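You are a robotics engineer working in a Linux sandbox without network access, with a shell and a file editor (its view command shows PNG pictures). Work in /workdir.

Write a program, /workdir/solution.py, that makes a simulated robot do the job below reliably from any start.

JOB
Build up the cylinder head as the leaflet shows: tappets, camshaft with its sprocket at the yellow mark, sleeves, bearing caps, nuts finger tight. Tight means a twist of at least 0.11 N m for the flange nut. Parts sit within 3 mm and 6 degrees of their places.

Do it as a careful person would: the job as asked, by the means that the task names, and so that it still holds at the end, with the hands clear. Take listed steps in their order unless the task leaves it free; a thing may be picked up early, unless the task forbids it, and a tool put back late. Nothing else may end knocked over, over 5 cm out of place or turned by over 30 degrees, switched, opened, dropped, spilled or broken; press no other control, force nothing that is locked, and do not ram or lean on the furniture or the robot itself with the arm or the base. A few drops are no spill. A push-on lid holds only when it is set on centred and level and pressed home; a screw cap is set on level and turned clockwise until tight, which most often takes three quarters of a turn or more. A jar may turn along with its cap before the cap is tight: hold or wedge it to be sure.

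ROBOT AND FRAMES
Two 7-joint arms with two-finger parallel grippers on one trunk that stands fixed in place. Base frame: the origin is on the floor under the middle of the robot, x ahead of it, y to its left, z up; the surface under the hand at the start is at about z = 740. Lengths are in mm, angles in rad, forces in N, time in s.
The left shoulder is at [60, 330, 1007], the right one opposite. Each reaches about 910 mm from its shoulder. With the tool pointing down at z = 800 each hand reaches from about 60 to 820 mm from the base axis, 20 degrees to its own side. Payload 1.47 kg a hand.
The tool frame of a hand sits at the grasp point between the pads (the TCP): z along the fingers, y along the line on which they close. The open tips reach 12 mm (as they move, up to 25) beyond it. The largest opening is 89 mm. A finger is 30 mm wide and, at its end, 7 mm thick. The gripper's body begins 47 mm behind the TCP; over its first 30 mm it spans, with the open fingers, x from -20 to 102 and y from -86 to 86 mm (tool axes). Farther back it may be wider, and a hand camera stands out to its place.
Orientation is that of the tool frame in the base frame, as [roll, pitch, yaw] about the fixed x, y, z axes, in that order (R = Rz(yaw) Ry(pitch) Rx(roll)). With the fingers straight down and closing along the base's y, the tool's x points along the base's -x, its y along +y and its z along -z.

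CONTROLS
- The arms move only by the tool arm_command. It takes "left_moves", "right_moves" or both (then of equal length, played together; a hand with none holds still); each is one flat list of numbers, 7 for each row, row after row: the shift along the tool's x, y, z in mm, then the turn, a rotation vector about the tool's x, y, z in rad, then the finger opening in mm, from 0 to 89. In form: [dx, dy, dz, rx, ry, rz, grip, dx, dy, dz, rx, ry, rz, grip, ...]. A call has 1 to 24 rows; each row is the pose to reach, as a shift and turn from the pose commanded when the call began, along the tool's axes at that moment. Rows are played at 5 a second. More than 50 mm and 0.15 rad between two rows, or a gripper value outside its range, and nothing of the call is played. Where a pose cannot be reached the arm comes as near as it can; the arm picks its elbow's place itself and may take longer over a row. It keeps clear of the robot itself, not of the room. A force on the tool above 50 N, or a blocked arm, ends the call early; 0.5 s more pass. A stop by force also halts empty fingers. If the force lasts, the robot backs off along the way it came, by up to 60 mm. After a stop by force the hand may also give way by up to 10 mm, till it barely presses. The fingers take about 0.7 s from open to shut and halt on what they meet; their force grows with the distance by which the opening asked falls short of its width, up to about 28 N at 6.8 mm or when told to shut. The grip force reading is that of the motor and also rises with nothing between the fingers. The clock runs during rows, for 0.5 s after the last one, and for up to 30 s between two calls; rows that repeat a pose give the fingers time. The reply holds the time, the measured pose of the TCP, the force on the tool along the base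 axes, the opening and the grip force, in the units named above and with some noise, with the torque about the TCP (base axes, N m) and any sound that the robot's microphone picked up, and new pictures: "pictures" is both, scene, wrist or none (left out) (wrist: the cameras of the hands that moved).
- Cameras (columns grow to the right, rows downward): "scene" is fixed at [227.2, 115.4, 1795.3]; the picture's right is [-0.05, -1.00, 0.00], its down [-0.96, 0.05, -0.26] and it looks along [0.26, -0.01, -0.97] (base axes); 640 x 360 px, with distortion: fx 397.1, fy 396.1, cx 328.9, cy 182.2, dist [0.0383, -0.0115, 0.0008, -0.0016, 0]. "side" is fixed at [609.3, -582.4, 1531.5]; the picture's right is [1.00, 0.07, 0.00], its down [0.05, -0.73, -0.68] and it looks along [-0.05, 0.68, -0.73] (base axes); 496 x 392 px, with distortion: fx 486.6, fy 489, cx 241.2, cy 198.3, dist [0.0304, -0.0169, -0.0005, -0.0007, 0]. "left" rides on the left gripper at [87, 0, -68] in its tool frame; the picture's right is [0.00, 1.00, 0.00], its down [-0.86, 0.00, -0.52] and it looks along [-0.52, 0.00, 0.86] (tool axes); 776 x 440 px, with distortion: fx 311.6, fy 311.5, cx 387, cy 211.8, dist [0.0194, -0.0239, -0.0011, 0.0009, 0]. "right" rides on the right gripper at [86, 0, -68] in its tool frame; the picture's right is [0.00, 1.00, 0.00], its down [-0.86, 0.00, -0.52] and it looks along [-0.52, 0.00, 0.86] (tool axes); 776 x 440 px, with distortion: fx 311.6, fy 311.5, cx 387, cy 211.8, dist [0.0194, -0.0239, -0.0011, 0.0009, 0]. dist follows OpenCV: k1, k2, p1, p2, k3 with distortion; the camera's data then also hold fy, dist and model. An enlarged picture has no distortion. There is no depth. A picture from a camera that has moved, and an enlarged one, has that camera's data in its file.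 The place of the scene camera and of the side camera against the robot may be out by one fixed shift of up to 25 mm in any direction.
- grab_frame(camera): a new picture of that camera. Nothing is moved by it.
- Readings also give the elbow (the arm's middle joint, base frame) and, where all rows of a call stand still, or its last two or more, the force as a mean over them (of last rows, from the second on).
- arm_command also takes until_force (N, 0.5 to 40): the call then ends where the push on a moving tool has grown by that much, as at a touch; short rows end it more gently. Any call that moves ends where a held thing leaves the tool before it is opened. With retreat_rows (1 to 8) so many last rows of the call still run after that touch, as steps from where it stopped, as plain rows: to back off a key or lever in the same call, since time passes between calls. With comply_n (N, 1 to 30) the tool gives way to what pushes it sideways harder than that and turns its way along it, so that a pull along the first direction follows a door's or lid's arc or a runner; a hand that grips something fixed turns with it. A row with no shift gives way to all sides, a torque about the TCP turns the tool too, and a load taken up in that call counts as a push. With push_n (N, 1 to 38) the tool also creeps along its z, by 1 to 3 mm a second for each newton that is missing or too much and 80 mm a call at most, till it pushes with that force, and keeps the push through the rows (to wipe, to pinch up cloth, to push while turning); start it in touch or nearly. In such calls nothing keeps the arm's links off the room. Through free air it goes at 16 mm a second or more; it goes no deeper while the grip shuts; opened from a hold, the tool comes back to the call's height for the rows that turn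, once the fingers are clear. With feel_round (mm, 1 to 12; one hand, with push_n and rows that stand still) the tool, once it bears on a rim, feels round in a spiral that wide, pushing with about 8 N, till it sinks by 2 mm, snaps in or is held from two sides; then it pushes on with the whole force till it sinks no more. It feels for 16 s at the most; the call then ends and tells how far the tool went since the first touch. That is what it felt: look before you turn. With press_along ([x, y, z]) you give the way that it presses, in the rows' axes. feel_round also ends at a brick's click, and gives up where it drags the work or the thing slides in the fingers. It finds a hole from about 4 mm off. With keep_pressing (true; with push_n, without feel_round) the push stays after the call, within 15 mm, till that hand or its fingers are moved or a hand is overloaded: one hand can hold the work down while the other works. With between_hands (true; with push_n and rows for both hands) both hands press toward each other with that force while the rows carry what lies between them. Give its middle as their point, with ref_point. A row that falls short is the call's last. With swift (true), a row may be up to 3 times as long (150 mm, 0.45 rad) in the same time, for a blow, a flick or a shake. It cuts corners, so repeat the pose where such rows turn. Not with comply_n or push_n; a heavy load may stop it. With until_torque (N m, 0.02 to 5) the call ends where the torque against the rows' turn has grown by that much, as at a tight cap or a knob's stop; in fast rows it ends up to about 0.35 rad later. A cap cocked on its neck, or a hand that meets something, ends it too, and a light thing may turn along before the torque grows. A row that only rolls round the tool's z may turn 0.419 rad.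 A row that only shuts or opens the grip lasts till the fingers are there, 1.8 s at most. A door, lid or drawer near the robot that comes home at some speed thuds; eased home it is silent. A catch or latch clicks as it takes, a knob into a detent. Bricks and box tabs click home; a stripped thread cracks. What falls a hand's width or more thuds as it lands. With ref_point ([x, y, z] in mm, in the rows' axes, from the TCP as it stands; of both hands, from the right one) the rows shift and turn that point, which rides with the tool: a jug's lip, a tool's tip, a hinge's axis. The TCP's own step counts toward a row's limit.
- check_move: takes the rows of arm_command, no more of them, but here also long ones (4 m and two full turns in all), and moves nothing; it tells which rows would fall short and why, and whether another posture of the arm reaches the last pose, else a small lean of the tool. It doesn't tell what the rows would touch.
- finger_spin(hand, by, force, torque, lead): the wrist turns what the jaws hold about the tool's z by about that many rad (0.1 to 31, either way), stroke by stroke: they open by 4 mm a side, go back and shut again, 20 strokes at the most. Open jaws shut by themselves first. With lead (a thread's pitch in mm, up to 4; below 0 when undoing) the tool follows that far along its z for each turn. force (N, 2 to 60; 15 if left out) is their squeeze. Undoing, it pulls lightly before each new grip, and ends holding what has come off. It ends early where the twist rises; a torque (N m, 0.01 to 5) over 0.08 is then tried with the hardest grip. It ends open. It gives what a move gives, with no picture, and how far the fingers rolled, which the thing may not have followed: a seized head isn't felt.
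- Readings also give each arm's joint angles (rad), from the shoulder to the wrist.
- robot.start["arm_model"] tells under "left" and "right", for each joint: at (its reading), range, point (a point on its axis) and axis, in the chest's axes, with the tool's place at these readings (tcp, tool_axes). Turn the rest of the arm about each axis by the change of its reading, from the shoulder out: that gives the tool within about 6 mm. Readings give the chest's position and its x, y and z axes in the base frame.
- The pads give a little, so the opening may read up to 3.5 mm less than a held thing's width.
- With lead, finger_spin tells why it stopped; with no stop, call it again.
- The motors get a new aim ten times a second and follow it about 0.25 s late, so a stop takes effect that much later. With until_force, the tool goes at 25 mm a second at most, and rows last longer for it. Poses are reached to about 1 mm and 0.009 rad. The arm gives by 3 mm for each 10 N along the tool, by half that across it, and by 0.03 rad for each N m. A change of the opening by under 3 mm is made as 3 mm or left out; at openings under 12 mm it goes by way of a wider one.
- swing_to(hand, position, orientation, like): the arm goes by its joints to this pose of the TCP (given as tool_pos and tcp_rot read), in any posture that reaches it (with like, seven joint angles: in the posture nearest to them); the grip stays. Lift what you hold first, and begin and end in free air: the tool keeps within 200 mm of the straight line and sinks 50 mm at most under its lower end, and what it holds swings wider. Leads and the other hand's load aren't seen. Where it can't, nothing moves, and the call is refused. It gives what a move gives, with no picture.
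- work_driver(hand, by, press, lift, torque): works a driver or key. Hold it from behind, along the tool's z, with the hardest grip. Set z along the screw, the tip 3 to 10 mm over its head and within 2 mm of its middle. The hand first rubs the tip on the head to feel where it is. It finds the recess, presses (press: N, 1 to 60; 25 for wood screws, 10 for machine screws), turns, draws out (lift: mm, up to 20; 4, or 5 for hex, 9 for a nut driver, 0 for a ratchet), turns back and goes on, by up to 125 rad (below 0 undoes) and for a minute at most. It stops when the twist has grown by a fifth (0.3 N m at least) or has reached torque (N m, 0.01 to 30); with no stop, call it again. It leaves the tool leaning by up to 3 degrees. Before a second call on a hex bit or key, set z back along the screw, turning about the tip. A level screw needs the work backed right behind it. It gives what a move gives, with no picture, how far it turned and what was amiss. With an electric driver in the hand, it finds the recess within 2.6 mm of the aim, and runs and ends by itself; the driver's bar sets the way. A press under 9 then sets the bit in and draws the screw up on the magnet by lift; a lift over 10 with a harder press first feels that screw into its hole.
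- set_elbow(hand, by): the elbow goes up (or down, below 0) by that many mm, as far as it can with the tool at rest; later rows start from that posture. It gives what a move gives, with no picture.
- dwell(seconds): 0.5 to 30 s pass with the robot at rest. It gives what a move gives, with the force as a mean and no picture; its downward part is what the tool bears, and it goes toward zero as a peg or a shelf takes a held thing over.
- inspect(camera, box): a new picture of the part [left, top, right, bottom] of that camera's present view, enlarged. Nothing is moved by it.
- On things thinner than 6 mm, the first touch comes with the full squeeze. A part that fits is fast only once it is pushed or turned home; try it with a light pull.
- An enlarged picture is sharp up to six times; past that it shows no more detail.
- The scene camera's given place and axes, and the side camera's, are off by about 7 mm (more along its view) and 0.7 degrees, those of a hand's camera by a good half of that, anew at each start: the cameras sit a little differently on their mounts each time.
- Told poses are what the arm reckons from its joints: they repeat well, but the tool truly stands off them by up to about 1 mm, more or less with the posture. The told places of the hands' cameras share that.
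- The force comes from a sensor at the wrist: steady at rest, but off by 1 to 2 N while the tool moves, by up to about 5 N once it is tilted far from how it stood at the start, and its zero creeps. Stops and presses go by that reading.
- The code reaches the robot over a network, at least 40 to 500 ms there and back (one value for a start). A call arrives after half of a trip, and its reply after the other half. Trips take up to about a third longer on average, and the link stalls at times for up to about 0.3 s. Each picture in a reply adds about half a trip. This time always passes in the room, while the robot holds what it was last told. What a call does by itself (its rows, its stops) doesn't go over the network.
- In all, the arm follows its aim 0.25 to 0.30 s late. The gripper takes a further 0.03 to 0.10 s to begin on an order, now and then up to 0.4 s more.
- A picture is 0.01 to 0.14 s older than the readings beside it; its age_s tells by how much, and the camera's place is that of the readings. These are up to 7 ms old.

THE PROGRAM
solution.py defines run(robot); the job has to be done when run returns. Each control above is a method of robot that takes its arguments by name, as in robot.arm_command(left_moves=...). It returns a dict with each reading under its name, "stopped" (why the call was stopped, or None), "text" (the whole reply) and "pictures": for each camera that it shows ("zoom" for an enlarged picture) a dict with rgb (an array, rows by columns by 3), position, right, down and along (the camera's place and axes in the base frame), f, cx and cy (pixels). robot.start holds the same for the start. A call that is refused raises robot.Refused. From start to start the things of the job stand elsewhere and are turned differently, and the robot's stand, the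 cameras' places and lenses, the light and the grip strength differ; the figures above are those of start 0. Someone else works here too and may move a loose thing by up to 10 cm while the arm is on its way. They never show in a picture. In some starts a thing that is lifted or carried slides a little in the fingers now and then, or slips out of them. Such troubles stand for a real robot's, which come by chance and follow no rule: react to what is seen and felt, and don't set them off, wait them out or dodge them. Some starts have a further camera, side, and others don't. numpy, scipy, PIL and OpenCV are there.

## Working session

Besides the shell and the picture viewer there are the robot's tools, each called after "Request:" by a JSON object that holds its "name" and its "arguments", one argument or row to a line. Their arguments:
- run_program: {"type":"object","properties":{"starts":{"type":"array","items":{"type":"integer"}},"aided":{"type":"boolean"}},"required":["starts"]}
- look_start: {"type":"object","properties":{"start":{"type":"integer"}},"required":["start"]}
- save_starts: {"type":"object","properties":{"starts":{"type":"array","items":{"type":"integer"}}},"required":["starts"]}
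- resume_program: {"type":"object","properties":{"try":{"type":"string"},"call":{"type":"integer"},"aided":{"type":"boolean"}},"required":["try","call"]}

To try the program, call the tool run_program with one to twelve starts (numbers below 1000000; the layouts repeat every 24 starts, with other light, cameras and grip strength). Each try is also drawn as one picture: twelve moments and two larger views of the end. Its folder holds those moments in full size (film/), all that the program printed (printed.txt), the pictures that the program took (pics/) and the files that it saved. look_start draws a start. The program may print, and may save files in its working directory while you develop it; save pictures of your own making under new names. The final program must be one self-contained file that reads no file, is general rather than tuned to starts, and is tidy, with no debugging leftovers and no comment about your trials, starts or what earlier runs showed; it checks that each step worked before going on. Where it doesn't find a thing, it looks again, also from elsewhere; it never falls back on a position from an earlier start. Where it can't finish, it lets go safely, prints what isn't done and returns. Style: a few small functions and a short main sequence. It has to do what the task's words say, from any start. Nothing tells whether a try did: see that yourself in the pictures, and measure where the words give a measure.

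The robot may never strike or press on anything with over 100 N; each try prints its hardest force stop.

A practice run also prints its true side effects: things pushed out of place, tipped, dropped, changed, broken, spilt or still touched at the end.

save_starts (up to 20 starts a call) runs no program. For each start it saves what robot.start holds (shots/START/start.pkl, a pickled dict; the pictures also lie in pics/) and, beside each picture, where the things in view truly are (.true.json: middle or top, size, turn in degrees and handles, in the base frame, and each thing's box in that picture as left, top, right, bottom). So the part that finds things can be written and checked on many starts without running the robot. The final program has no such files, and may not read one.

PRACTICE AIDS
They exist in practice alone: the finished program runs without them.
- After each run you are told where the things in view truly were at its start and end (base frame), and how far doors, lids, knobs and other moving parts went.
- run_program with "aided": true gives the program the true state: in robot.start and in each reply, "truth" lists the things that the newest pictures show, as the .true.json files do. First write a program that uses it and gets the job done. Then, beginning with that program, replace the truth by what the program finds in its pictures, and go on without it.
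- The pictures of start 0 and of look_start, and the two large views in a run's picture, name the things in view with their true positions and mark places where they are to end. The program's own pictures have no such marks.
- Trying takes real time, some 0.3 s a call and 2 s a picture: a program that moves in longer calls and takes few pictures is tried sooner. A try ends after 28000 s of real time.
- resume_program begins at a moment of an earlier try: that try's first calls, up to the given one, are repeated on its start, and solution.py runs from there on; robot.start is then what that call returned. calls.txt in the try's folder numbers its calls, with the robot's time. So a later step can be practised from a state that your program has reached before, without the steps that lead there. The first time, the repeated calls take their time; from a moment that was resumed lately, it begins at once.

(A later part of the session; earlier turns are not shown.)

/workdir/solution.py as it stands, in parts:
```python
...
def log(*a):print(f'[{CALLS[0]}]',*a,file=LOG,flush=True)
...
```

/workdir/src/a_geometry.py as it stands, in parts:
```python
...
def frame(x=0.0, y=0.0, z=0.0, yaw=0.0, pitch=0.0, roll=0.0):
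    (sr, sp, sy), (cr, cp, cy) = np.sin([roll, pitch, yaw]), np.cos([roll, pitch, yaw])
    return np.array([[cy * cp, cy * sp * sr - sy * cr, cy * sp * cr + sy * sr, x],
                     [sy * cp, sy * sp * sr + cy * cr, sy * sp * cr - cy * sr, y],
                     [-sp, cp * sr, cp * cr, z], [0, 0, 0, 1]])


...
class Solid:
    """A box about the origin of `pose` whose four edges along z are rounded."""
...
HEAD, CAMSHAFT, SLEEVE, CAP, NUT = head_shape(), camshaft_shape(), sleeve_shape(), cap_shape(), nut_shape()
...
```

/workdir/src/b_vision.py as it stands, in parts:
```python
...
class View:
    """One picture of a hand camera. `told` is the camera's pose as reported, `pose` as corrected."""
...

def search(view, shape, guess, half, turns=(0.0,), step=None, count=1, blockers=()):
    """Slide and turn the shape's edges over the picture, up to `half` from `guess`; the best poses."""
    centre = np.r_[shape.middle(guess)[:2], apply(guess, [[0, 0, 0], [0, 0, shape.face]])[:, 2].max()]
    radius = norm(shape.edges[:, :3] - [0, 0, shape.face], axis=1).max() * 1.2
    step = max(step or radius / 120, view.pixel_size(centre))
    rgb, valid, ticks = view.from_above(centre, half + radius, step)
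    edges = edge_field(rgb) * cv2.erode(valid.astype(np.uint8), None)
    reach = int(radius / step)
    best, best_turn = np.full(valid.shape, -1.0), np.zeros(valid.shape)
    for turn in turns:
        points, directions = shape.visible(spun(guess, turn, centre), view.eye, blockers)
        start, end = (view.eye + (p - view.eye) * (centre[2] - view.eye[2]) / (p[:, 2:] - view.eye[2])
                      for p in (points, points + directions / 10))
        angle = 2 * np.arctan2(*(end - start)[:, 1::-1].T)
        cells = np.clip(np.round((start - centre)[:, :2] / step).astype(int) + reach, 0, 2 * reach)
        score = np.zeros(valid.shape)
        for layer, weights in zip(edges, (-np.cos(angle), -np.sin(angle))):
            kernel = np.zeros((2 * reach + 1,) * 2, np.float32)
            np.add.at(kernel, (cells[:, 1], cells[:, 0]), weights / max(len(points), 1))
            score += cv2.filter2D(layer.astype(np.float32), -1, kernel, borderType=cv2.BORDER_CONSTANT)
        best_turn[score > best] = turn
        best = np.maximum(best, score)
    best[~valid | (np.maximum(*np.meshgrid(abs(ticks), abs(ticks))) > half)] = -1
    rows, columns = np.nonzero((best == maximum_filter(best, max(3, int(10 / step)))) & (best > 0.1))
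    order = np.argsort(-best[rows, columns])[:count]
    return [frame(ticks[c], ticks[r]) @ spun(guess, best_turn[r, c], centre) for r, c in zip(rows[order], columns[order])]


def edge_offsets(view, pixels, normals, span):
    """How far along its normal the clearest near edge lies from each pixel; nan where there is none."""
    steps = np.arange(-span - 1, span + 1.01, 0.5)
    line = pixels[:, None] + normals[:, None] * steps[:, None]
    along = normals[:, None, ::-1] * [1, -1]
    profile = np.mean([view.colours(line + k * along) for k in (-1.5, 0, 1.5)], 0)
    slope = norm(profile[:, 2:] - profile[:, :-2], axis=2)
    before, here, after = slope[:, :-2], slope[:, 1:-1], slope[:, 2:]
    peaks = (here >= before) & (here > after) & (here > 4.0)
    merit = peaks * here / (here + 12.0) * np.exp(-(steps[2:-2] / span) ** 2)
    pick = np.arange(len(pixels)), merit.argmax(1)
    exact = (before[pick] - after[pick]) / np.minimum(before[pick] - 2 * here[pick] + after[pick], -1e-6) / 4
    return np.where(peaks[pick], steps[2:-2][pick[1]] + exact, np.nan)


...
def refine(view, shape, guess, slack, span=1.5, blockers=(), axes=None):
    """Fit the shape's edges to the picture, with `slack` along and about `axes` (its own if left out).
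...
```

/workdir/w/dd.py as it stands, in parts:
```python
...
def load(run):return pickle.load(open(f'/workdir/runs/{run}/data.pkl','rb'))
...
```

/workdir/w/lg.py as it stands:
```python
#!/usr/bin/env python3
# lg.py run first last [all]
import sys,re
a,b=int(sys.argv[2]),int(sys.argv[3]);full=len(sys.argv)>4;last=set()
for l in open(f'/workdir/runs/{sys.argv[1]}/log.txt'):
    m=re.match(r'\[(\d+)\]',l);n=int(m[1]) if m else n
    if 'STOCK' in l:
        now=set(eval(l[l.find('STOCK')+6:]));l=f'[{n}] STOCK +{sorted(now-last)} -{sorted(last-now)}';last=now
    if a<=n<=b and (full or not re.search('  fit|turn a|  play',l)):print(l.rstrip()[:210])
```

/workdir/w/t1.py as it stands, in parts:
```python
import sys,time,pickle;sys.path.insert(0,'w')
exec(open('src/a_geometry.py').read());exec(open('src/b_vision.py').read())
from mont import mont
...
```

```bash
cd /workdir; rm -rf bak/src_030; cp -r src bak/src_030; python3 w/lg.py 030_start16 640 760 | cut -c1-200
```

```text
[640] SEATED -0.13
[640] CHECKPOINT 13 call 640 t 1883
[642] PICK nut right at [ 602.85 -266.99] [ -0. -15. 118.] -> [-50. -26.] [ -0. -15.  56.] drop 0 comfort 44 71 t 1890
[644] STOCK +[] -[('nut', 467, 20)]
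[651] TROUBLE in insert the right arm was stopped in row 7 (right hand): the held thing left the tool; the commanded pose is now the measured one
[651] SETDOWN [ 603.37 -266.64  740.  ] hand [ 613.5 -226.8  852.2] 0.0 [([724.0, -25.0, 877.0], 0), ([717.0, -124.0, 877.0], 0), ([614.0, -258.0, 748.0], 102), ([566.0, -400.0, 746.0], 0)]
[653] AFTER [([724.0, -25.0, 877.0], 0), ([717.0, -124.0, 877.0], 0), ([614.0, -258.0, 748.0], 102), ([566.0, -400.0, 746.0], 0)]
[662] SEATED inf
[666]     ident nut [ 614. -258.  747.] [-0.1  1.  -0.2] 0.86
[666]     ident nut [ 614. -258.  747.] [-0.2  1.  -0.2] 0.88
[666]     ident nut [ 614. -258.  747.] [-0.2  1.  -0.2] 0.88
[666] EXAMINE nut [ 603. -267.  746.] -> (array([ 614.3, -258.4,  747.2]), array([-0.15,  0.97, -0.2 ])) 0.88 [([724.0, -25.0, 877.0], 0), ([717.0, -124.0, 877.0], 0), ([614.0, -258.0, 748.0], 102), (
[668] PICK nut right at [ 615.17 -263.93] [ -2.  21. -82.] -> [ 186. -169.] [ -0.  18. -10.] drop 0 comfort 64 81 t 1947
[670] STOCK +[('nut~-0', 614, -258)] -[('nut', 602, -266)]
[675] SETDOWN [ 514.28 -246.95  749.23] hand [ 613.4 -258.4  792.4] 16.4 [([724.0, -25.0, 877.0], 0), ([717.0, -124.0, 877.0], 0), ([613.0, -259.0, 767.0], 98), ([566.0, -400.0, 746.0], 0)]
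[679] AFTER [([724.0, -25.0, 877.0], 0), ([717.0, -124.0, 877.0], 0), ([510.0, -246.0, 748.0], 97), ([566.0, -400.0, 746.0], 0)]
[683]     ident nut [ 509. -247.  749.] [ 1.  -0.3 -0. ] 0.56
[683]     ident nut [ 510. -245.  749.] [ 0.9 -0.1  0.3] 0.46
[683]     ident nut [ 510. -245.  745.] [-1.   0.2 -0.1] 0.67
[683]     ident nut [ 510. -247.  749.] [-1.   0.2 -0.1] 0.90
[683]     ident nut [ 510. -247.  749.] [-1.   0.2 -0.1] 0.90
[683] EXAMINE nut [ 509. -246.  748.] -> (array([ 509.8, -246.5,  749.4]), array([-0.97,  0.22, -0.12])) 0.90 [([724.0, -25.0, 877.0], 0), ([717.0, -124.0, 877.0], 0), ([510.0, -246.0, 748.0], 97), ([
[685] PICK nut right at [ 515.34 -247.76] [ -9.  11. -16.] -> [ 184. -169.] [-0.  3. 10.] drop 0 comfort 74 42 t 2000
[687] STOCK +[('nut~-0', 509, -246)] -[('nut~-0', 614, -258)]
[692] SETDOWN [ 514.28 -245.02  749.23] hand [ 506.4 -241.9  792. ] 16.8 [([724.0, -25.0, 877.0], 0), ([717.0, -124.0, 877.0], 0), ([509.0, -246.0, 767.0], 97), ([566.0, -400.0, 746.0], 0)]
[696] AFTER [([724.0, -25.0, 877.0], 0), ([717.0, -124.0, 877.0], 0), ([511.0, -244.0, 748.0], 97), ([566.0, -400.0, 746.0], 0)]
[700]     ident nut [ 510. -246.  747.] [-1.  -0.1 -0. ] 0.68
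[700]     ident nut [ 510. -248.  749.] [1.  0.1 0. ] 0.50
[700]     ident nut [ 510. -245.  747.] [-1.  -0.1 -0.1] 0.86
[700]     ident nut [ 510. -245.  746.] [-1.  -0.2 -0.1] 0.84
[700] EXAMINE nut [ 509. -246.  748.] -> (array([ 510.3, -244.7,  747.3]), array([-0.98, -0.14, -0.13])) 0.86 [([724.0, -25.0, 877.0], 0), ([717.0, -124.0, 877.0], 0), ([511.0, -244.0, 748.0], 97), ([
[702] PICK nut right at [ 515.94 -243.9 ] [-8. 11.  6.] -> [ 184. -169.] [-0.  3. 10.] drop 0 comfort 67 42 t 2047
[704] STOCK +[('nut~-0', 510, -244)] -[('nut~-0', 509, -246)]
[710] SETDOWN [ 514.28 -245.02  749.23] hand [ 505.6 -242.   791.5] 16.4 [([724.0, -25.0, 877.0], 0), ([717.0, -124.0, 877.0], 0), ([510.0, -244.0, 768.0], 98), ([566.0, -400.0, 746.0], 0)]
[714] AFTER [([724.0, -25.0, 877.0], 0), ([717.0, -124.0, 877.0], 0), ([510.0, -246.0, 748.0], 97), ([566.0, -400.0, 746.0], 0)]
[718]     ident nut [ 509. -245.  748.] [-1.  -0.1 -0. ] 0.55
[718]     ident nut [ 510. -251.  747.] [-1.  -0.2 -0. ] 0.49
[718]     ident nut [ 509. -244.  749.] [1.  0.2 0. ] 0.51
[718]     ident nut [ 510. -247.  749.] [-1.  -0.1 -0.1] 0.90
[718] EXAMINE nut [ 509. -246.  748.] -> (array([ 510.1, -246.8,  748.8]), array([-0.98, -0.15, -0.12])) 0.90 [([724.0, -25.0, 877.0], 0), ([717.0, -124.0, 877.0], 0), ([510.0, -246.0, 748.0], 97), ([
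[720] PICK nut right at [ 515.74 -245.95] [-9. 11.  6.] -> [ 184. -169.] [-0.  3. 10.] drop 0 comfort 68 42 t 2094
[722] STOCK +[('nut~-0', 510, -246)] -[('nut~-0', 510, -244)]
[727] SETDOWN [ 514.28 -245.02  749.23] hand [ 506.3 -244.3  793.1] 16.8 [([724.0, -25.0, 877.0], 0), ([717.0, -124.0, 877.0], 0), ([510.0, -247.0, 768.0], 97), ([566.0, -400.0, 746.0], 0)]
[731] AFTER [([724.0, -25.0, 877.0], 0), ([717.0, -124.0, 877.0], 0), ([511.0, -245.0, 748.0], 97), ([566.0, -400.0, 746.0], 0)]
[735]     ident nut [ 510. -248.  745.] [-1.  -0.2 -0. ] 0.70
[735]     ident nut [ 510. -247.  748.] [-1.  -0.2 -0. ] 0.62
[735]     ident nut [ 510. -249.  749.] [1.  0.1 0. ] 0.48
[735]     ident nut [ 510. -248.  752.] [1.  0.1 0. ] 0.48
[735]     ident nut [ 510. -246.  747.] [-1.  -0.1 -0.1] 0.82
[735]     ident nut [ 511. -250.  750.] [-1.  -0.2 -0.1] 0.60
[735] EXAMINE nut [ 509. -246.  748.] -> (array([ 510.4, -245.9,  747.5]), array([-0.98, -0.13, -0.13])) 0.82 [([724.0, -25.0, 877.0], 0), ([717.0, -124.0, 877.0], 0), ([511.0, -245.0, 748.0], 97), ([
[737] PICK nut right at [ 516.04 -245.12] [-3. 11.  7.] -> [ 184. -169.] [-0.  3. 10.] drop 0 comfort 66 42 t 2139
[739] STOCK +[('nut~-0', 510, -245)] -[('nut~-0', 510, -246)]
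[744] SETDOWN [ 514.28 -245.02  749.23] hand [ 505.7 -245.8  791.5] 16.4 [([724.0, -25.0, 877.0], 0), ([717.0, -124.0, 877.0], 0), ([510.0, -246.0, 767.0], 97), ([566.0, -400.0, 746.0], 0)]
[748] AFTER [([724.0, -25.0, 877.0], 0), ([717.0, -124.0, 877.0], 0), ([510.0, -244.0, 748.0], 102), ([566.0, -400.0, 746.0], 0)]
[752]     ident nut [ 509. -244.  748.] [-1.  -0.1 -0.2] 0.84
[752]     ident nut [ 508. -244.  752.] [-1.  -0.1 -0. ] 0.51
[752]     ident nut [ 509. -245.  752.] [-1.  -0.2 -0. ] 0.46
[752]     ident nut [ 509. -244.  748.] [-1.  -0.1 -0.2] 0.93
[752]     ident nut [ 509. -244.  748.] [-1.  -0.2 -0.2] 0.90
[752] EXAMINE nut [ 509. -246.  748.] -> (array([ 509.3, -244. ,  748.4]), array([-0.97, -0.15, -0.2 ])) 0.93 [([724.0, -25.0, 877.0], 0), ([717.0, -124.0, 877.0], 0), ([510.0, -244.0, 748.0], 102), (
[754] PICK nut right at [ 514.91 -243.12] [-3.  6.  8.] -> [ 184. -169.] [-0.  3. 10.] drop 0 comfort 53 42 t 2184
[756] STOCK +[('nut~-0', 509, -243)] -[('nut~-0', 510, -245)]
```

```bash
cd /workdir && grep -n "force" runs/030_start12/log.txt runs/030_start22/log.txt | grep -v "changed by" | cut -c1-260
```

```text
runs/030_start12/log.txt:609:[712]   play <genexpr> r 7 err [-1.98 -2.85  6.31] z 907.8 F [-1.  -1.7 -1.4] T [-0.03  0.36  0.05] gap 12.9 stopped in row 4 (right hand): the force on the tool passed its limit at 50 
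runs/030_start22/log.txt:328:[384]   play feel_round l 2 err [-0.1 -1.  -5.1] z 889.6 F [-0.7 -0.4  0.8] T [0.04 0.08 0.01] gap 20.0 stopped in row 2 (left hand): the force on the tool passed its limit at 50  
```

```bash
cd /workdir && python3 w/lg.py 030_start12 700 726 all | cut -c1-200; echo; python3 w/lg.py 030_start22 368 395 all | cut -c1-200
```

```text
[700] STOCK +[] -[('nut', 509, -14)]
[701]   fit see_loose nut d [-0.08  0.04  0.    0.    0.   -0.33] score 0.71
[701]   fit see_loose nut d [-0.52 -0.35  0.    0.    0.    0.38] score 0.63
[703]   play settle r 2 err [-0.22  0.12 -0.52] z 795.0 F [ 1.7 -0.1 -1. ] T [0.04 0.27 0.  ] gap 23.9
[704]   play <genexpr> r 11 err [ 0.18  0.72 -0.42] z 770.1 F [ 1.9  0.2 -0.9] T [ 0.01  0.29 -0.01] gap 23.9
[709]   fit see_held nut d [-0.94 -0.96 -0.02 -0.01 -0.57  0.01] score 0.54
[709]   fit see_held nut d [-0.14 -0.98 -0.76 -0.   -0.31  0.01] score 0.52
[709]   fit see_held nut d [-0.04 -0.03  0.04 -0.   -0.05 -0.03] score 0.49
[710]   fit see_head head d [ 0.03  0.04 -0.82  0.    0.   -0.07] score 0.75
[712]   play <genexpr> r 7 err [-1.98 -2.85  6.31] z 907.8 F [-1.  -1.7 -1.4] T [-0.03  0.36  0.05] gap 12.9 stopped in row 4 (right hand): the force on the tool passed its limit at 50
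[713] turn a 60.0 [706.88 -86.36 877.23] [707.95 -89.27 877.55] tw 0.01 [1.6 3.9 1.6] 13.3 27.9 False
[714]   play start_thread r 2 err [-1.33  2.69  0.41] z 907.5 F [ 3.4  4.6 -1.8] T [ 0.06  0.22 -0.01] gap 13.3
[715]   play start_thread r 3 err [-1.23  2.59 -4.09] z 907.5 F [ 5.8  5.5 -6.6] T [0.14 0.12 0.02] gap 12.9
[715] pull 4.8 [-1.23  2.59  0.41]
[716]   play start_thread r 2 err [-1.23  2.69  0.41] z 907.5 F [ 3.5  4.7 -1.9] T [0.09 0.24 0.01] gap 12.9
[716] INSERTED joints [ 0.27  0.75  0.17  1.17 -0.18  1.1   0.54]
[718] turn a 60.0 [706.98 -86.35 877.03] [707.95 -89.27 876.63] tw 0.01 [ 3.8  4.9 -1. ] 12.9 27.8 False
[720] turn a 60.0 [707.01 -86.34 877.33] [707.95 -89.27 876.42] tw 0.02 [ 2.3  4.9 -0.8] 12.9 28.1 False
[722] turn a 60.0 [706.66 -86.41 877.14] [707.95 -89.27 876.21] tw 0.01 [ 0.8  4.7 -0.8] 13.3 28.4 False
[724] turn a 60.0 [706.93 -86.36 876.34] [707.95 -89.27 876.  ] tw 0.03 [ 0.1  4.2 -0.8] 13.3 28.1 False
[726] turn a 60.0 [706.79 -86.31 876.44] [707.95 -89.27 875.8 ] tw 0.02 [ 0.7  4.1 -1.1] 12.9 27.7 False

[368] PICK bearing cap left at [848.84 232.46] [ -0. -30.  36.] -> [50. -0.] [ -0. -30.  -4.] drop 6 comfort 13 21 t 930
[370] STOCK +[] -[('bea', 731, 209)]
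[371]   fit see_loose bearing cap d [-0.05  0.03  0.    0.    0.    0.19] score 0.85
[371]   fit see_loose bearing cap d [-0.02  0.46  0.    0.    0.    0.2 ] score 0.86
[371]   fit see_loose bearing cap d [0.05 0.1  0.   0.   0.   0.2 ] score 0.50
[371]   fit see_loose bearing cap d [0.05 0.51 0.   0.   0.   0.2 ] score 0.51
[373]   play settle l 2 err [-0.56  0.   -2.04] z 797.6 F [ 0.2 -0.2 -0.2] T [0.07 0.04 0.03] gap 30.8
[374]   play <genexpr> l 11 err [-0.36  0.   -1.64] z 773.0 F [ 0.3 -0.4  0. ] T [0.09 0.06 0.04] gap 30.8
[379]   fit see_held bearing cap d [ 0.12  0.78 -0.02 -0.04 -1.35  0.32] score 0.76
[379]   fit see_held bearing cap d [ 0.47  0.79 -0.77 -0.03  0.6   0.3 ] score 0.86
[379]   fit see_held bearing cap d [ 0.08  0.02 -0.08 -0.    0.15  0.04] score 0.87
[380]   fit see_head head d [-0.41  0.67  0.    0.01  0.01 -0.03] score 0.79
[382]   play settle l 2 err [-0.23  0.06 -0.07] z 915.9 F [ 0.4 -0.2 -0.7] T [0.04 0.06 0.02] gap 20.0
[383]   play <genexpr> l 11 err [-0.53 -0.14  5.73] z 894.7 F [-0.2 -0.7  0.4] T [ 0.04  0.1  -0.01] gap 20.0 stopped in row 11 (left hand): the force on the tool changed by as much as
[384]   play feel_round l 2 err [-0.1 -1.  -5.1] z 889.6 F [-0.7 -0.4  0.8] T [0.04 0.08 0.01] gap 20.0 stopped in row 2 (left hand): the force on the tool passed its limit at 50
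[384] home [-0.63 -1.14  6.63] tool axes [ 2.95  1.17 -5.97]
[384] INSERTED joints [ 0.42  0.99  0.3   0.97 -0.7   0.8   0.85]
[387]   fit see_head head d [-0.08  0.52  0.29  0.01  0.01  0.03] score 0.69
[387]   fit see_seated bearing cap d [ 0.02  0.09 -0.78 -0.2   0.02  0.01] score 0.93
[387]   fit see_seated bearing cap d [ 0.02  0.1  -4.76 -0.2   0.02  0.02] score 0.93
[387]   fit see_seated bearing cap d [ 0.03  0.04 -7.34 -0.02  0.06 -0.14] score 0.78
[387]   fit see_seated bearing cap d [ 0.2   0.06 -7.12 -0.23  0.36  0.38] score 0.49
[387] SEATED -0.76
[387] CHECKPOINT 11 call 387 t 991
[389] PICK nut left at [536.42   5.2 ] [ -0. -35.  80.] -> [-50.  26.] [ -0. -35.   6.] drop 0 comfort 50 37 t 997
[391] STOCK +[] -[('bea', 848, 232)]
[392]   fit see_loose nut d [-0.01  0.06  0.   -0.    0.    0.34] score 0.47
[392]   fit see_loose nut d [-0.11  1.12  0.   -0.    0.   -0.16] score 0.46
[394]   play settle l 2 err [ 0.67 -0.09 -0.54] z 797.5 F [ 0.1  0.  -0.3] T [ 0.05  0.03 -0.01] gap 23.5
[395]   play <genexpr> l 11 err [-0.23 -0.29 -0.94] z 772.1 F [ 0.3 -0.2 -0.1] T [0.07 0.05 0.01] gap 23.5
```

```bash
cd /workdir && python3 w/lg.py 030_start22 70 135 all | grep -v "ident\|see_loose" | cut -c1-190; echo; python3 w/lg.py 030_start16 205 232 all | grep -v "ident" | cut -c1-200
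```

```text
[70]   fit see_head head d [-0.67  0.51  0.39  0.04  0.02  0.03] score 0.81
[72]   play settle l 2 err [-0.09  0.25  0.2 ] z 863.5 F [ 0.4 -0.5 -0.9] T [ 0.05  0.03 -0.01] gap 27.5
[73]   play <genexpr> l 6 err [-0.29 -0.15  3.5 ] z 853.8 F [-0.7 -0.2 -0.4] T [ 0.02  0.04 -0.01] gap 27.5 stopped in row 6 (left hand): the force on the tool changed by as much as w
[74]   play feel_round l 2 err [-1.3  0.2 -9.6] z 844.2 F [-0.9  0.1 -0.3] T [0.04 0.03 0.01] gap 27.5 stopped in row 2 (left hand): it sank and bears again, or is held from two
[74] home [-1.59  0.05  3.9 ] tool axes [ 1.36  1.47 -3.71]
[75] INSERTED joints [-0.1   1.39  1.28  0.89 -1.    1.01 -0.55]
[78]   fit see_head head d [-0.68  0.36  0.68  0.01  0.01  0.03] score 0.87
[78]   fit see_seated small tappet d [-0.17  0.02 -0.26 -0.03 -0.44 -0.  ] score 0.97
[78]   fit see_seated small tappet d [-0.15  0.03 -4.09 -0.04 -0.42 -0.  ] score 0.95
[78]   fit see_seated small tappet d [ 0.03 -0.01 -1.05  0.01  0.09 -0.  ] score 0.60
[78]   fit see_seated small tappet d [ 0.16  0.1  -2.03 -0.14  0.25 -0.  ] score 0.49
[78] SEATED -0.26
[78] CHECKPOINT 1 call 78 t 172
[80] PICK large tappet right at [ 553.64 -126.32] [ -0. -35. -60.] -> [-19.   0.] [ -0. -35.  76.] drop 10 comfort 51 23 t 199
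[82] STOCK +[] -[('sma', 563, 40)]
[85]   play <genexpr> r 11 err [-0.78 -0.44  0.62] z 779.4 F [-0.8  0.2  0.4] T [ 0.   -0.07  0.04] gap 43.5
[90]   fit see_held large tappet d [-0.18  1.19 -0.   -0.02  0.53 -0.06] score 0.64
[90]   fit see_held large tappet d [-1.73  1.41  1.27  0.01 -3.11  0.03] score 0.89
[90]   fit see_held large tappet d [ 0.33  0.02 -0.33  0.    2.2   0.01] score 0.94
[91]   fit see_head head d [ 0.11  0.05 -0.02 -0.01  0.01 -0.  ] score 0.83
[93]   play <genexpr> r 6 err [ 0.01 -0.58  1.88] z 853.4 F [-0.7 -1.6  1.9] T [0.13 0.   0.02] gap 32.5
[93] home [ 0.01 -0.58 11.88] tool axes [ 6.52  0.12 -9.95]
[95]   fit see_held large tappet d [-0.03 -0.02  0.01  0.   -0.71  0.  ] score 0.97
[95]   fit see_held large tappet d [-0.32 -0.04  0.29  0.01 -2.24  0.02] score 0.97
[95]   fit see_held large tappet d [ 0.01 -0.   -0.01  0.    0.11  0.01] score 0.98
[96]   fit see_head head d [ 0.18 -0.02 -0.02 -0.01  0.01  0.01] score 0.82
[98]   play <genexpr> r 6 err [ 0.01 -0.34  1.79] z 853.2 F [-1.2 -1.4  2.3] T [0.12 0.05 0.07] gap 32.5
[98] home [ 0.01 -0.34 11.79] tool axes [ 6.77  0.06 -9.65]
[100]   fit see_held large tappet d [-0.01  0.01  0.    0.01  0.01  0.02] score 0.91
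[100]   fit see_held large tappet d [ 0.35  0.09 -0.62 -0.01 -1.49 -0.04] score 0.93
[100]   fit see_held large tappet d [-0.01 -0.   -0.01 -0.01 -0.3  -0.03] score 0.93
[101]   fit see_head head d [-0.04  0.12  0.06 -0.01  0.01  0.02] score 0.83
[103]   play <genexpr> r 6 err [ 0.56 -0.55  2.21] z 853.7 F [-1.2 -2.3  2.6] T [0.16 0.04 0.06] gap 32.5
[103] home [ 0.56 -0.55 12.21] tool axes [  6.96   0.65 -10.04]
[104] TROUBLE in insert the large tappet does not go onto its seat
[104] SETDOWN [ 554.08 -126.1   740.  ] hand [764.8 -11.7 871.3] 32.5 [([566.0, -20.0, 754.0], 0), ([768.0, 1.0, 846.0], 2), ([550.0, -257.0, 754.0], 0)]
[107]   play <genexpr> r 22 err [0.13 0.04 8.28] z 781.2 F [-0.8 -0.1  0.8] T [ 0.03 -0.07  0.06] gap 32.5 stopped in row 19 (right hand): the force on the tool changed by as much as
[109] AFTER [([566.0, -20.0, 754.0], 0), ([555.0, -127.0, 754.0], 0), ([550.0, -257.0, 754.0], 0)]
[113] EXAMINE large tappet [ 554. -126.  754.] -> (array([ 555.4, -127.4,  751.7]), array([-0.  ,  0.01,  1.  ])) 0.93 [([566.0, -20.0, 754.0], 0), ([555.0, -127.0, 754.0], 0), ([550.0, -257
[115] PICK large tappet right at [565.1  -20.98] [ -0. -35. -50.] -> [-19.   0.] [ -0. -35.  76.] drop 10 comfort 61 23 t 305
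[117] STOCK +[('lar', 555, -127)] -[('lar', 553, -126)]
[120]   play <genexpr> r 11 err [-0.62  0.6  -0.08] z 778.7 F [-0.7 -0.1  0.4] T [ 0.04 -0.06  0.05] gap 43.5
[125]   fit see_held large tappet d [-1.08  0.9   0.04 -0.01  0.73 -0.01] score 0.93
[125]   fit see_held large tappet d [-1.38  0.87  0.37 -0.    0.74  0.  ] score 0.91
[125]   fit see_held large tappet d [-0.01  0.    0.01 -0.02 -0.02 -0.04] score 0.96
[126]   fit see_head head d [-0.07  0.18  0.01 -0.    0.02  0.01] score 0.83
[128]   play <genexpr> r 6 err [ 0.02 -0.13 -0.7 ] z 849.3 F [ 0.1 -1.1 -1. ] T [0.1  0.01 0.03] gap 32.5
[128] home [ 0.02 -0.13  9.3 ] tool axes [ 5.1   0.11 -7.78]
[128] INSERTED joints [-2.58 -1.12  2.56  0.9   1.18  1.11 -1.48]
[131]   fit see_head head d [-0.03 -0.02 -0.    0.    0.01  0.02] score 0.89
[131]   fit see_seated large tappet d [ 0.21 -0.06 -1.78  0.14  0.51  0.  ] score 0.97
[131]   fit see_seated large tappet d [ 0.2  -0.06 -5.71  0.14  0.5   0.  ] score 0.97
[131]   fit see_seated large tappet d [ 0.14  0.06 -6.52 -0.14  0.36  0.  ] score 0.78
[131]   fit see_seated large tappet d [-0.1   0.   -3.21  0.05  0.06 -0.  ] score 0.43
[131] SEATED -1.78
[131] CHECKPOINT 2 call 131 t 337
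[133] PICK small tappet right at [572.98  93.4 ] [ -0. -20. -20.] -> [81.  0.] [ -0. -20.  61.] drop 10 comfort 51 49 t 352
[135] STOCK +[] -[('lar', 565, -20)]

[205]   play <genexpr> r 8 err [-0.33 -0.47  0.13] z 848.2 F [ 0.   0.  -0.8] T [0.   0.   0.02] gap 32.8
[205] home [-0.33 -0.47  5.13] tool axes [-0.47 -0.12 -5.14]
[205] INSERTED joints [-0.02  0.72  0.33  1.4  -0.23  1.05 -0.81]
[208]   fit see_head head d [-0.26  0.69 -0.05 -0.    0.01  0.01] score 0.80
[208]   fit see_seated large tappet d [-0.08  0.06  0.75 -0.2  -0.55 -0.  ] score 0.94
[208]   fit see_seated large tappet d [ 0.08 -0.02 -3.6   0.29  0.5  -0.01] score 0.82
[208]   fit see_seated large tappet d [-0.05 -0.16 -0.7   0.32 -0.06 -0.  ] score 0.33
[208]   fit see_seated large tappet d [-0.04  0.09 -1.25 -0.03  0.11 -0.  ] score 0.35
[208] SEATED 0.75
[208] CHECKPOINT 6 call 208 t 545
[210] PICK nut right at [ 693.55 -283.48] [-0. -0. 32.] -> [-169. -206.] [-0. -0. 40.] drop 0 comfort 71 68 t 551
[212] STOCK +[] -[('lar', 473, -287)]
[213]   fit see_loose nut d [ 0.04 -0.01  0.    0.    0.    0.29] score 0.39
[213]   fit see_loose nut d [ 0.2  -0.31  0.    0.    0.    0.11] score 0.40
[215]   play settle r 2 err [-2.05  0.38 -2.74] z 791.5 F [-0.2  0.2  0.1] T [-0.03 -0.02  0.02] gap 23.6
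[215] TROUBLE in pick the right arm fell short
[215] SETDOWN [ 693.75 -283.78  740.  ] hand [ 691.7 -283.4  791.5] 23.6 [([645.0, -281.0, 746.0], 0), ([694.0, -283.0, 746.0], 0), ([603.0, -267.0, 746.0], 0), ([566.0, -400.0, 746.0], 0)]
[217] AFTER [([645.0, -281.0, 746.0], 0), ([694.0, -283.0, 746.0], 0), ([603.0, -267.0, 746.0], 0), ([566.0, -400.0, 746.0], 0)]
[221] EXAMINE nut [ 694. -284.  746.] -> (array([ 693.7, -283.7,  746.4]), array([ 0., -0.,  1.])) 0.84 [([645.0, -281.0, 746.0], 0), ([694.0, -283.0, 746.0], 0), ([603.0, -267.0, 746.0], 0), ([566.0,
[223] PICK nut right at [ 644.52 -281.2 ] [ -0.  -0. -40.] -> [-169. -206.] [-0. -0. 40.] drop 0 comfort 59 68 t 592
[225] STOCK +[] -[]
[226]   fit see_loose nut d [-0.09  0.06  0.    0.    0.    0.  ] score 0.57
[226]   fit see_loose nut d [ 0.07 -0.08  0.    0.    0.    0.17] score 0.56
[228]   play <genexpr> r 10 err [-0.58  0.28 -1.24] z 768.0 F [0.  0.2 0.3] T [-0.03  0.    0.02] gap 23.6
[230] SETDOWN [500.6  110.18 740.  ] hand [ 644.2 -281.4  788.1] 12.8 [([645.0, -282.0, 765.0], 0), ([694.0, -283.0, 746.0], 0), ([603.0, -267.0, 746.0], 0), ([566.0, -400.0, 746.0], 0)]
```

```bash
cd /workdir && cat > w/scores.py <<'EOF'
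import re,sys,glob,collections
R=collections.defaultdict(dict)
for f in sorted(sum([glob.glob(f'/workdir/runs/{a}*/log.txt') for a in sys.argv[1:]],[])):
    for n,who,name,s in re.findall(r'\[(\d+)\]   fit (\w+) (.*?) d \[.*score (\S+)',open(f).read()):
        k=f.split('/')[3].replace('_start','_')+':'+n;R[who,name][k]=max(R[who,name].get(k,0),float(s))
for k in sorted(R):
    v=sorted(R[k].items(),key=lambda x:x[1]);print(k,len(v),'med',v[len(v)//2][1],' '.join(f'{s}({n})' for n,s in v[:4]))
EOF
python3 w/scores.py 027 028 030; cat w/mont.py
```

```text
('see_head', 'head') 244 med 0.82 0.61(028_20:176) 0.62(028_20:683) 0.62(030_22:589) 0.63(028_20:87)
('see_held', 'bearing cap') 17 med 0.85 0.8(028_20:279) 0.8(030_21:307) 0.81(030_16:434) 0.82(027_14:280)
('see_held', 'camshaft') 6 med 0.62 0.56(028_20:175) 0.59(028_22:294) 0.61(030_16:272) 0.62(030_22:248)
('see_held', 'large tappet') 26 med 0.87 0.78(030_22:163) 0.79(030_16:201) 0.81(028_20:86) 0.81(028_22:147)
('see_held', 'nut') 23 med 0.7 0.46(028_20:410) 0.47(030_16:553) 0.54(030_12:709) 0.55(030_22:716)
('see_held', 'sleeve') 14 med 0.81 0.68(028_22:312) 0.7(028_22:351) 0.7(030_16:318) 0.7(030_21:236)
('see_held', 'small tappet') 23 med 0.79 0.66(028_12:125) 0.67(028_12:90) 0.68(028_22:64) 0.71(030_16:107)
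('see_loose', 'bearing cap') 12 med 0.82 0.7(030_21:301) 0.72(030_21:320) 0.74(030_16:384) 0.79(030_16:410)
('see_loose', 'camshaft') 4 med 0.63 0.61(030_16:266) 0.62(030_22:242) 0.63(030_12:193) 0.68(030_21:196)
('see_loose', 'large tappet') 14 med 0.83 0.72(030_22:118) 0.74(030_21:111) 0.74(030_22:83) 0.78(030_21:74)
('see_loose', 'nut') 33 med 0.58 0.31(030_16:723) 0.34(030_16:688) 0.36(030_16:705) 0.37(030_16:546)
('see_loose', 'sleeve') 8 med 0.97 0.95(030_22:310) 0.96(030_16:349) 0.96(030_21:263) 0.97(030_12:258)
('see_loose', 'small tappet') 12 med 0.75 0.56(030_16:156) 0.58(030_21:92) 0.68(030_16:62) 0.71(030_21:130)
('see_seated', 'bearing cap') 17 med 0.86 0(030_12:362) 0.31(030_12:364) 0.33(030_12:368) 0.73(028_20:285)
('see_seated', 'camshaft') 6 med 0.56 0.51(030_22:254) 0.55(028_20:182) 0.55(028_22:301) 0.56(030_16:279)
('see_seated', 'large tappet') 26 med 0.89 0.66(028_20:92) 0.75(028_22:176) 0.77(028_21:195) 0.82(028_20:164)
('see_seated', 'nut') 24 med 0.64 0(030_16:654) 0.33(030_16:662) 0.34(030_16:658) 0.41(028_20:496)
('see_seated', 'sleeve') 15 med 0.91 0.81(028_20:214) 0.83(028_20:247) 0.88(027_14:235) 0.88(027_14:268)
('see_seated', 'small tappet') 25 med 0.86 0.61(028_22:218) 0.64(030_12:110) 0.68(030_16:189) 0.74(030_21:157)
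import cv2,sys,numpy as np
def mont(ims,cols,out=None):
    h=max(i.shape[0] for i in ims);w=max(i.shape[1] for i in ims)
    rows=(len(ims)+cols-1)//cols
    M=np.zeros((rows*h,cols*w,3),np.uint8)
    for k,i in enumerate(ims):
        if i.ndim==2:i=cv2.cvtColor(i,cv2.COLOR_GRAY2BGR)
        M[k//cols*h:k//cols*h+i.shape[0],k%cols*w:k%cols*w+i.shape[1]]=i
    if out:cv2.imwrite(out,M)
    return M
if __name__=='__main__':
    mont([cv2.imread(f) for f in sys.argv[3:]],int(sys.argv[2]),sys.argv[1])
```

```bash
cd /workdir && python3 w/mont.py w/a.png 2 runs/030_start16/v0213_see_loose.jpg runs/030_start16/v0546_see_loose.jpg runs/030_start16/v0553_see_held.jpg runs/030_start22/v0254_see_head.jpg
```

```text
(no output)
```

View /workdir/w/a.png

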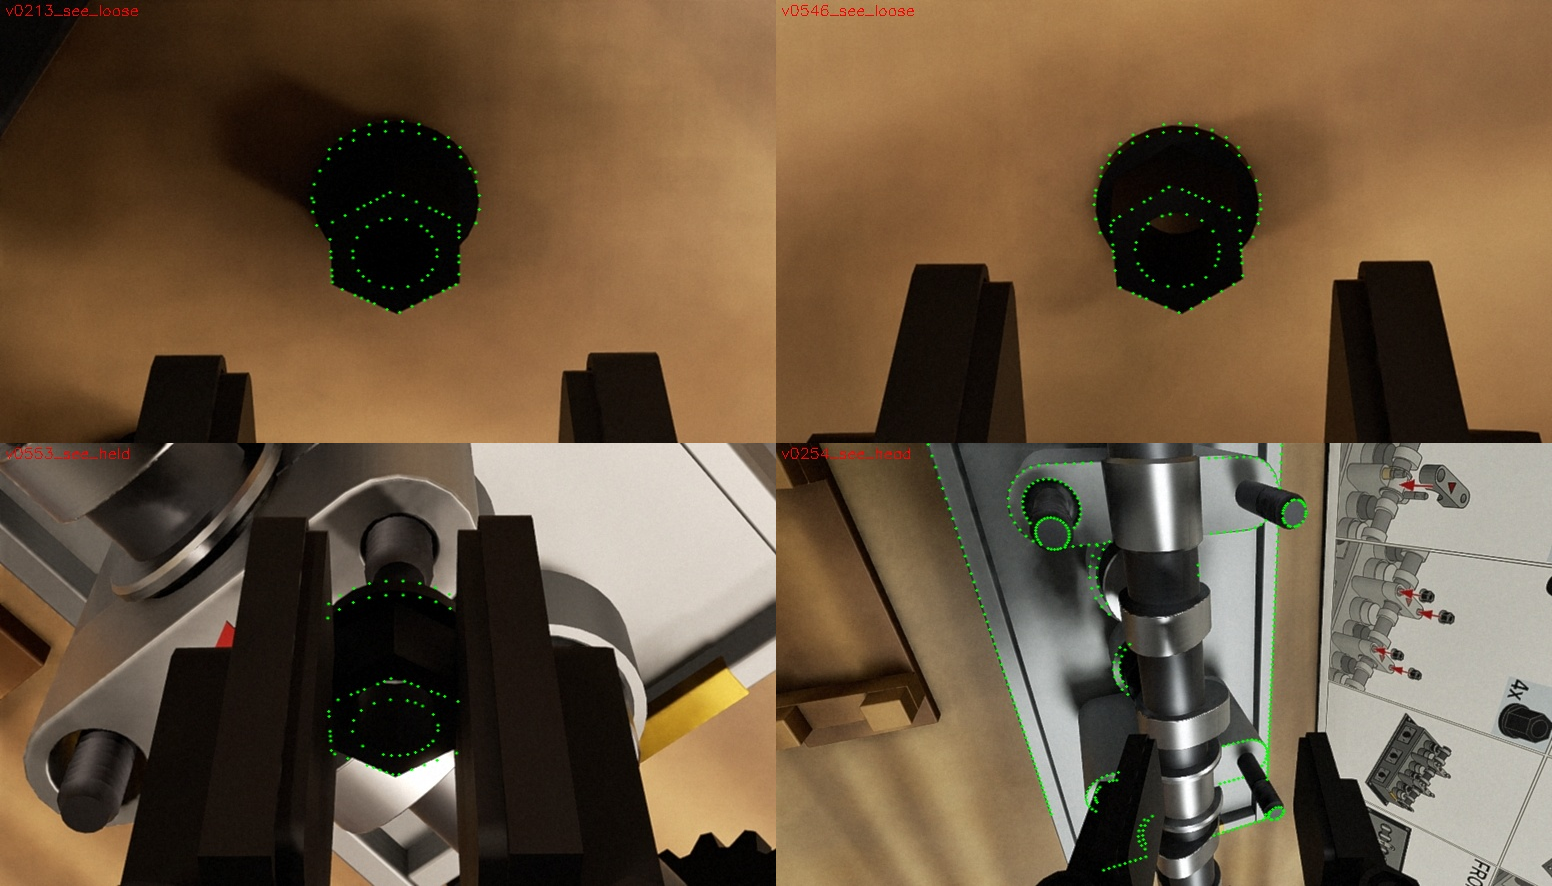

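```bash
cd /workdir && cat > w/s2.py <<'EOF'
exec(open('w/dd.py').read())
import re,os,collections
def vload(f):
    d=pickle.load(open(f,'rb'));v=View(dict(d['pic'],rgb=cv2.imdecode(d['png'],1)),d['corr']);v.fingers=[Solid(*s) for s in d['fingers']];v.raw=cv2.imdecode(d['png'],1);return v,d
src=open('src/b_vision.py').read();a=src.index('def edge_offsets');src=src[a:src.index('FREE =')]
variants={'old':src,'dark':src.replace('(here > 4.0)','(here > np.minimum(4.0, 1.2 + 0.06 * profile[:, 2:-2].mean(2)))'),'dark2':src.replace('(here > 4.0)','(here > np.minimum(4.0, 1.8 + 0.05 * profile[:, 2:-2].mean(2)))')}
res=collections.defaultdict(list)
for f in sorted(sum([glob.glob(f'runs/{a}*/v*_see_{w}.pkl') for a in sys.argv[1:] for w in('loose','held','seated')],[])):
    d=pickle.load(open(f,'rb'))
    if d['shape']!='nut' or d['pose'][2,2]<.9:continue
    v,d=vload(f);bl=[Solid(*s) for s in d['blockers']]
    g=v.raw.mean(2).astype(np.float32);m=cv2.erode((g<25).astype(np.uint8),None,iterations=4)>0
    row=[f[5:].replace('_start','_')[:-4],'noise %.1f lvl %.0f'%((g-cv2.blur(g,(5,5)))[m].std() if m.any() else -1,g[m].mean() if m.any() else -1)]
    for k,s in variants.items():
        exec(s);sl=np.array([1,1,.1,.01,.01,.03])
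        t=refine(v,NUT,d['pose'],sl,1.,bl)[1];fs=max(refine(v,NUT,frame(*o)@d['pose']@frame(yaw=.5),sl,1.,bl)[1] for o in[(5,0,0),(0,5,0),(-5,0,0),(0,-5,0)])
        row.append('%s %.2f/%.2f'%(k,t,fs));res[k].append((t,fs))
    if res['old'][-1][0]<.55:print(*row)
for k in res:print(k,np.percentile(res[k],[5,25,50,95],axis=0).T.round(2).tolist())
EOF
export OMP_NUM_THREADS=1; python3 w/s2.py 027 028 030
```

```text
028_20/v0410_see_held noise 0.9 lvl 15 old 0.50/0.15 dark 0.76/0.19 dark2 0.62/0.17
028_20/v0548_see_held noise 0.8 lvl 9 old 0.39/0.16 dark 0.45/0.24 dark2 0.41/0.20
030_12/v0172_see_loose noise 0.7 lvl 8 old 0.50/0.07 dark 0.69/0.11 dark2 0.57/0.08
030_12/v0609_see_held noise 1.1 lvl 12 old 0.52/0.23 dark 0.55/0.30 dark2 0.52/0.28
030_12/v0709_see_held noise 0.9 lvl 13 old 0.51/0.16 dark 0.69/0.18 dark2 0.66/0.19
030_16/v0213_see_loose noise 1.3 lvl 8 old 0.41/0.05 dark 0.78/0.20 dark2 0.55/0.13
030_16/v0226_see_loose noise 1.4 lvl 8 old 0.55/0.08 dark 0.87/0.22 dark2 0.73/0.10
030_16/v0246_see_loose noise 1.3 lvl 8 old 0.40/0.08 dark 0.68/0.16 dark2 0.53/0.11
030_16/v0546_see_loose noise 1.4 lvl 10 old 0.39/0.14 dark 0.70/0.23 dark2 0.63/0.15
030_16/v0553_see_held noise 1.5 lvl 12 old 0.34/0.14 dark 0.46/0.30 dark2 0.44/0.21
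030_21/v0670_see_loose noise 0.9 lvl 10 old 0.53/0.12 dark 0.68/0.12 dark2 0.55/0.14
030_21/v0678_see_held noise 1.1 lvl 13 old 0.41/0.18 dark 0.51/0.28 dark2 0.50/0.25
030_22/v0222_see_loose noise 1.7 lvl 10 old 0.44/0.12 dark 0.74/0.31 dark2 0.62/0.19
030_22/v0392_see_loose noise 1.4 lvl 12 old 0.43/0.18 dark 0.56/0.18 dark2 0.49/0.14
030_22/v0709_see_loose noise 1.8 lvl 11 old 0.43/0.11 dark 0.70/0.34 dark2 0.57/0.19
030_22/v0716_see_held noise 1.8 lvl 12 old 0.43/0.15 dark 0.61/0.42 dark2 0.54/0.30
old [[0.4, 0.51, 0.71, 0.92], [0.08, 0.15, 0.19, 0.35]]
dark [[0.53, 0.7, 0.81, 0.94], [0.17, 0.22, 0.3, 0.44]]
dark2 [[0.49, 0.62, 0.77, 0.94], [0.12, 0.19, 0.26, 0.38]]
```

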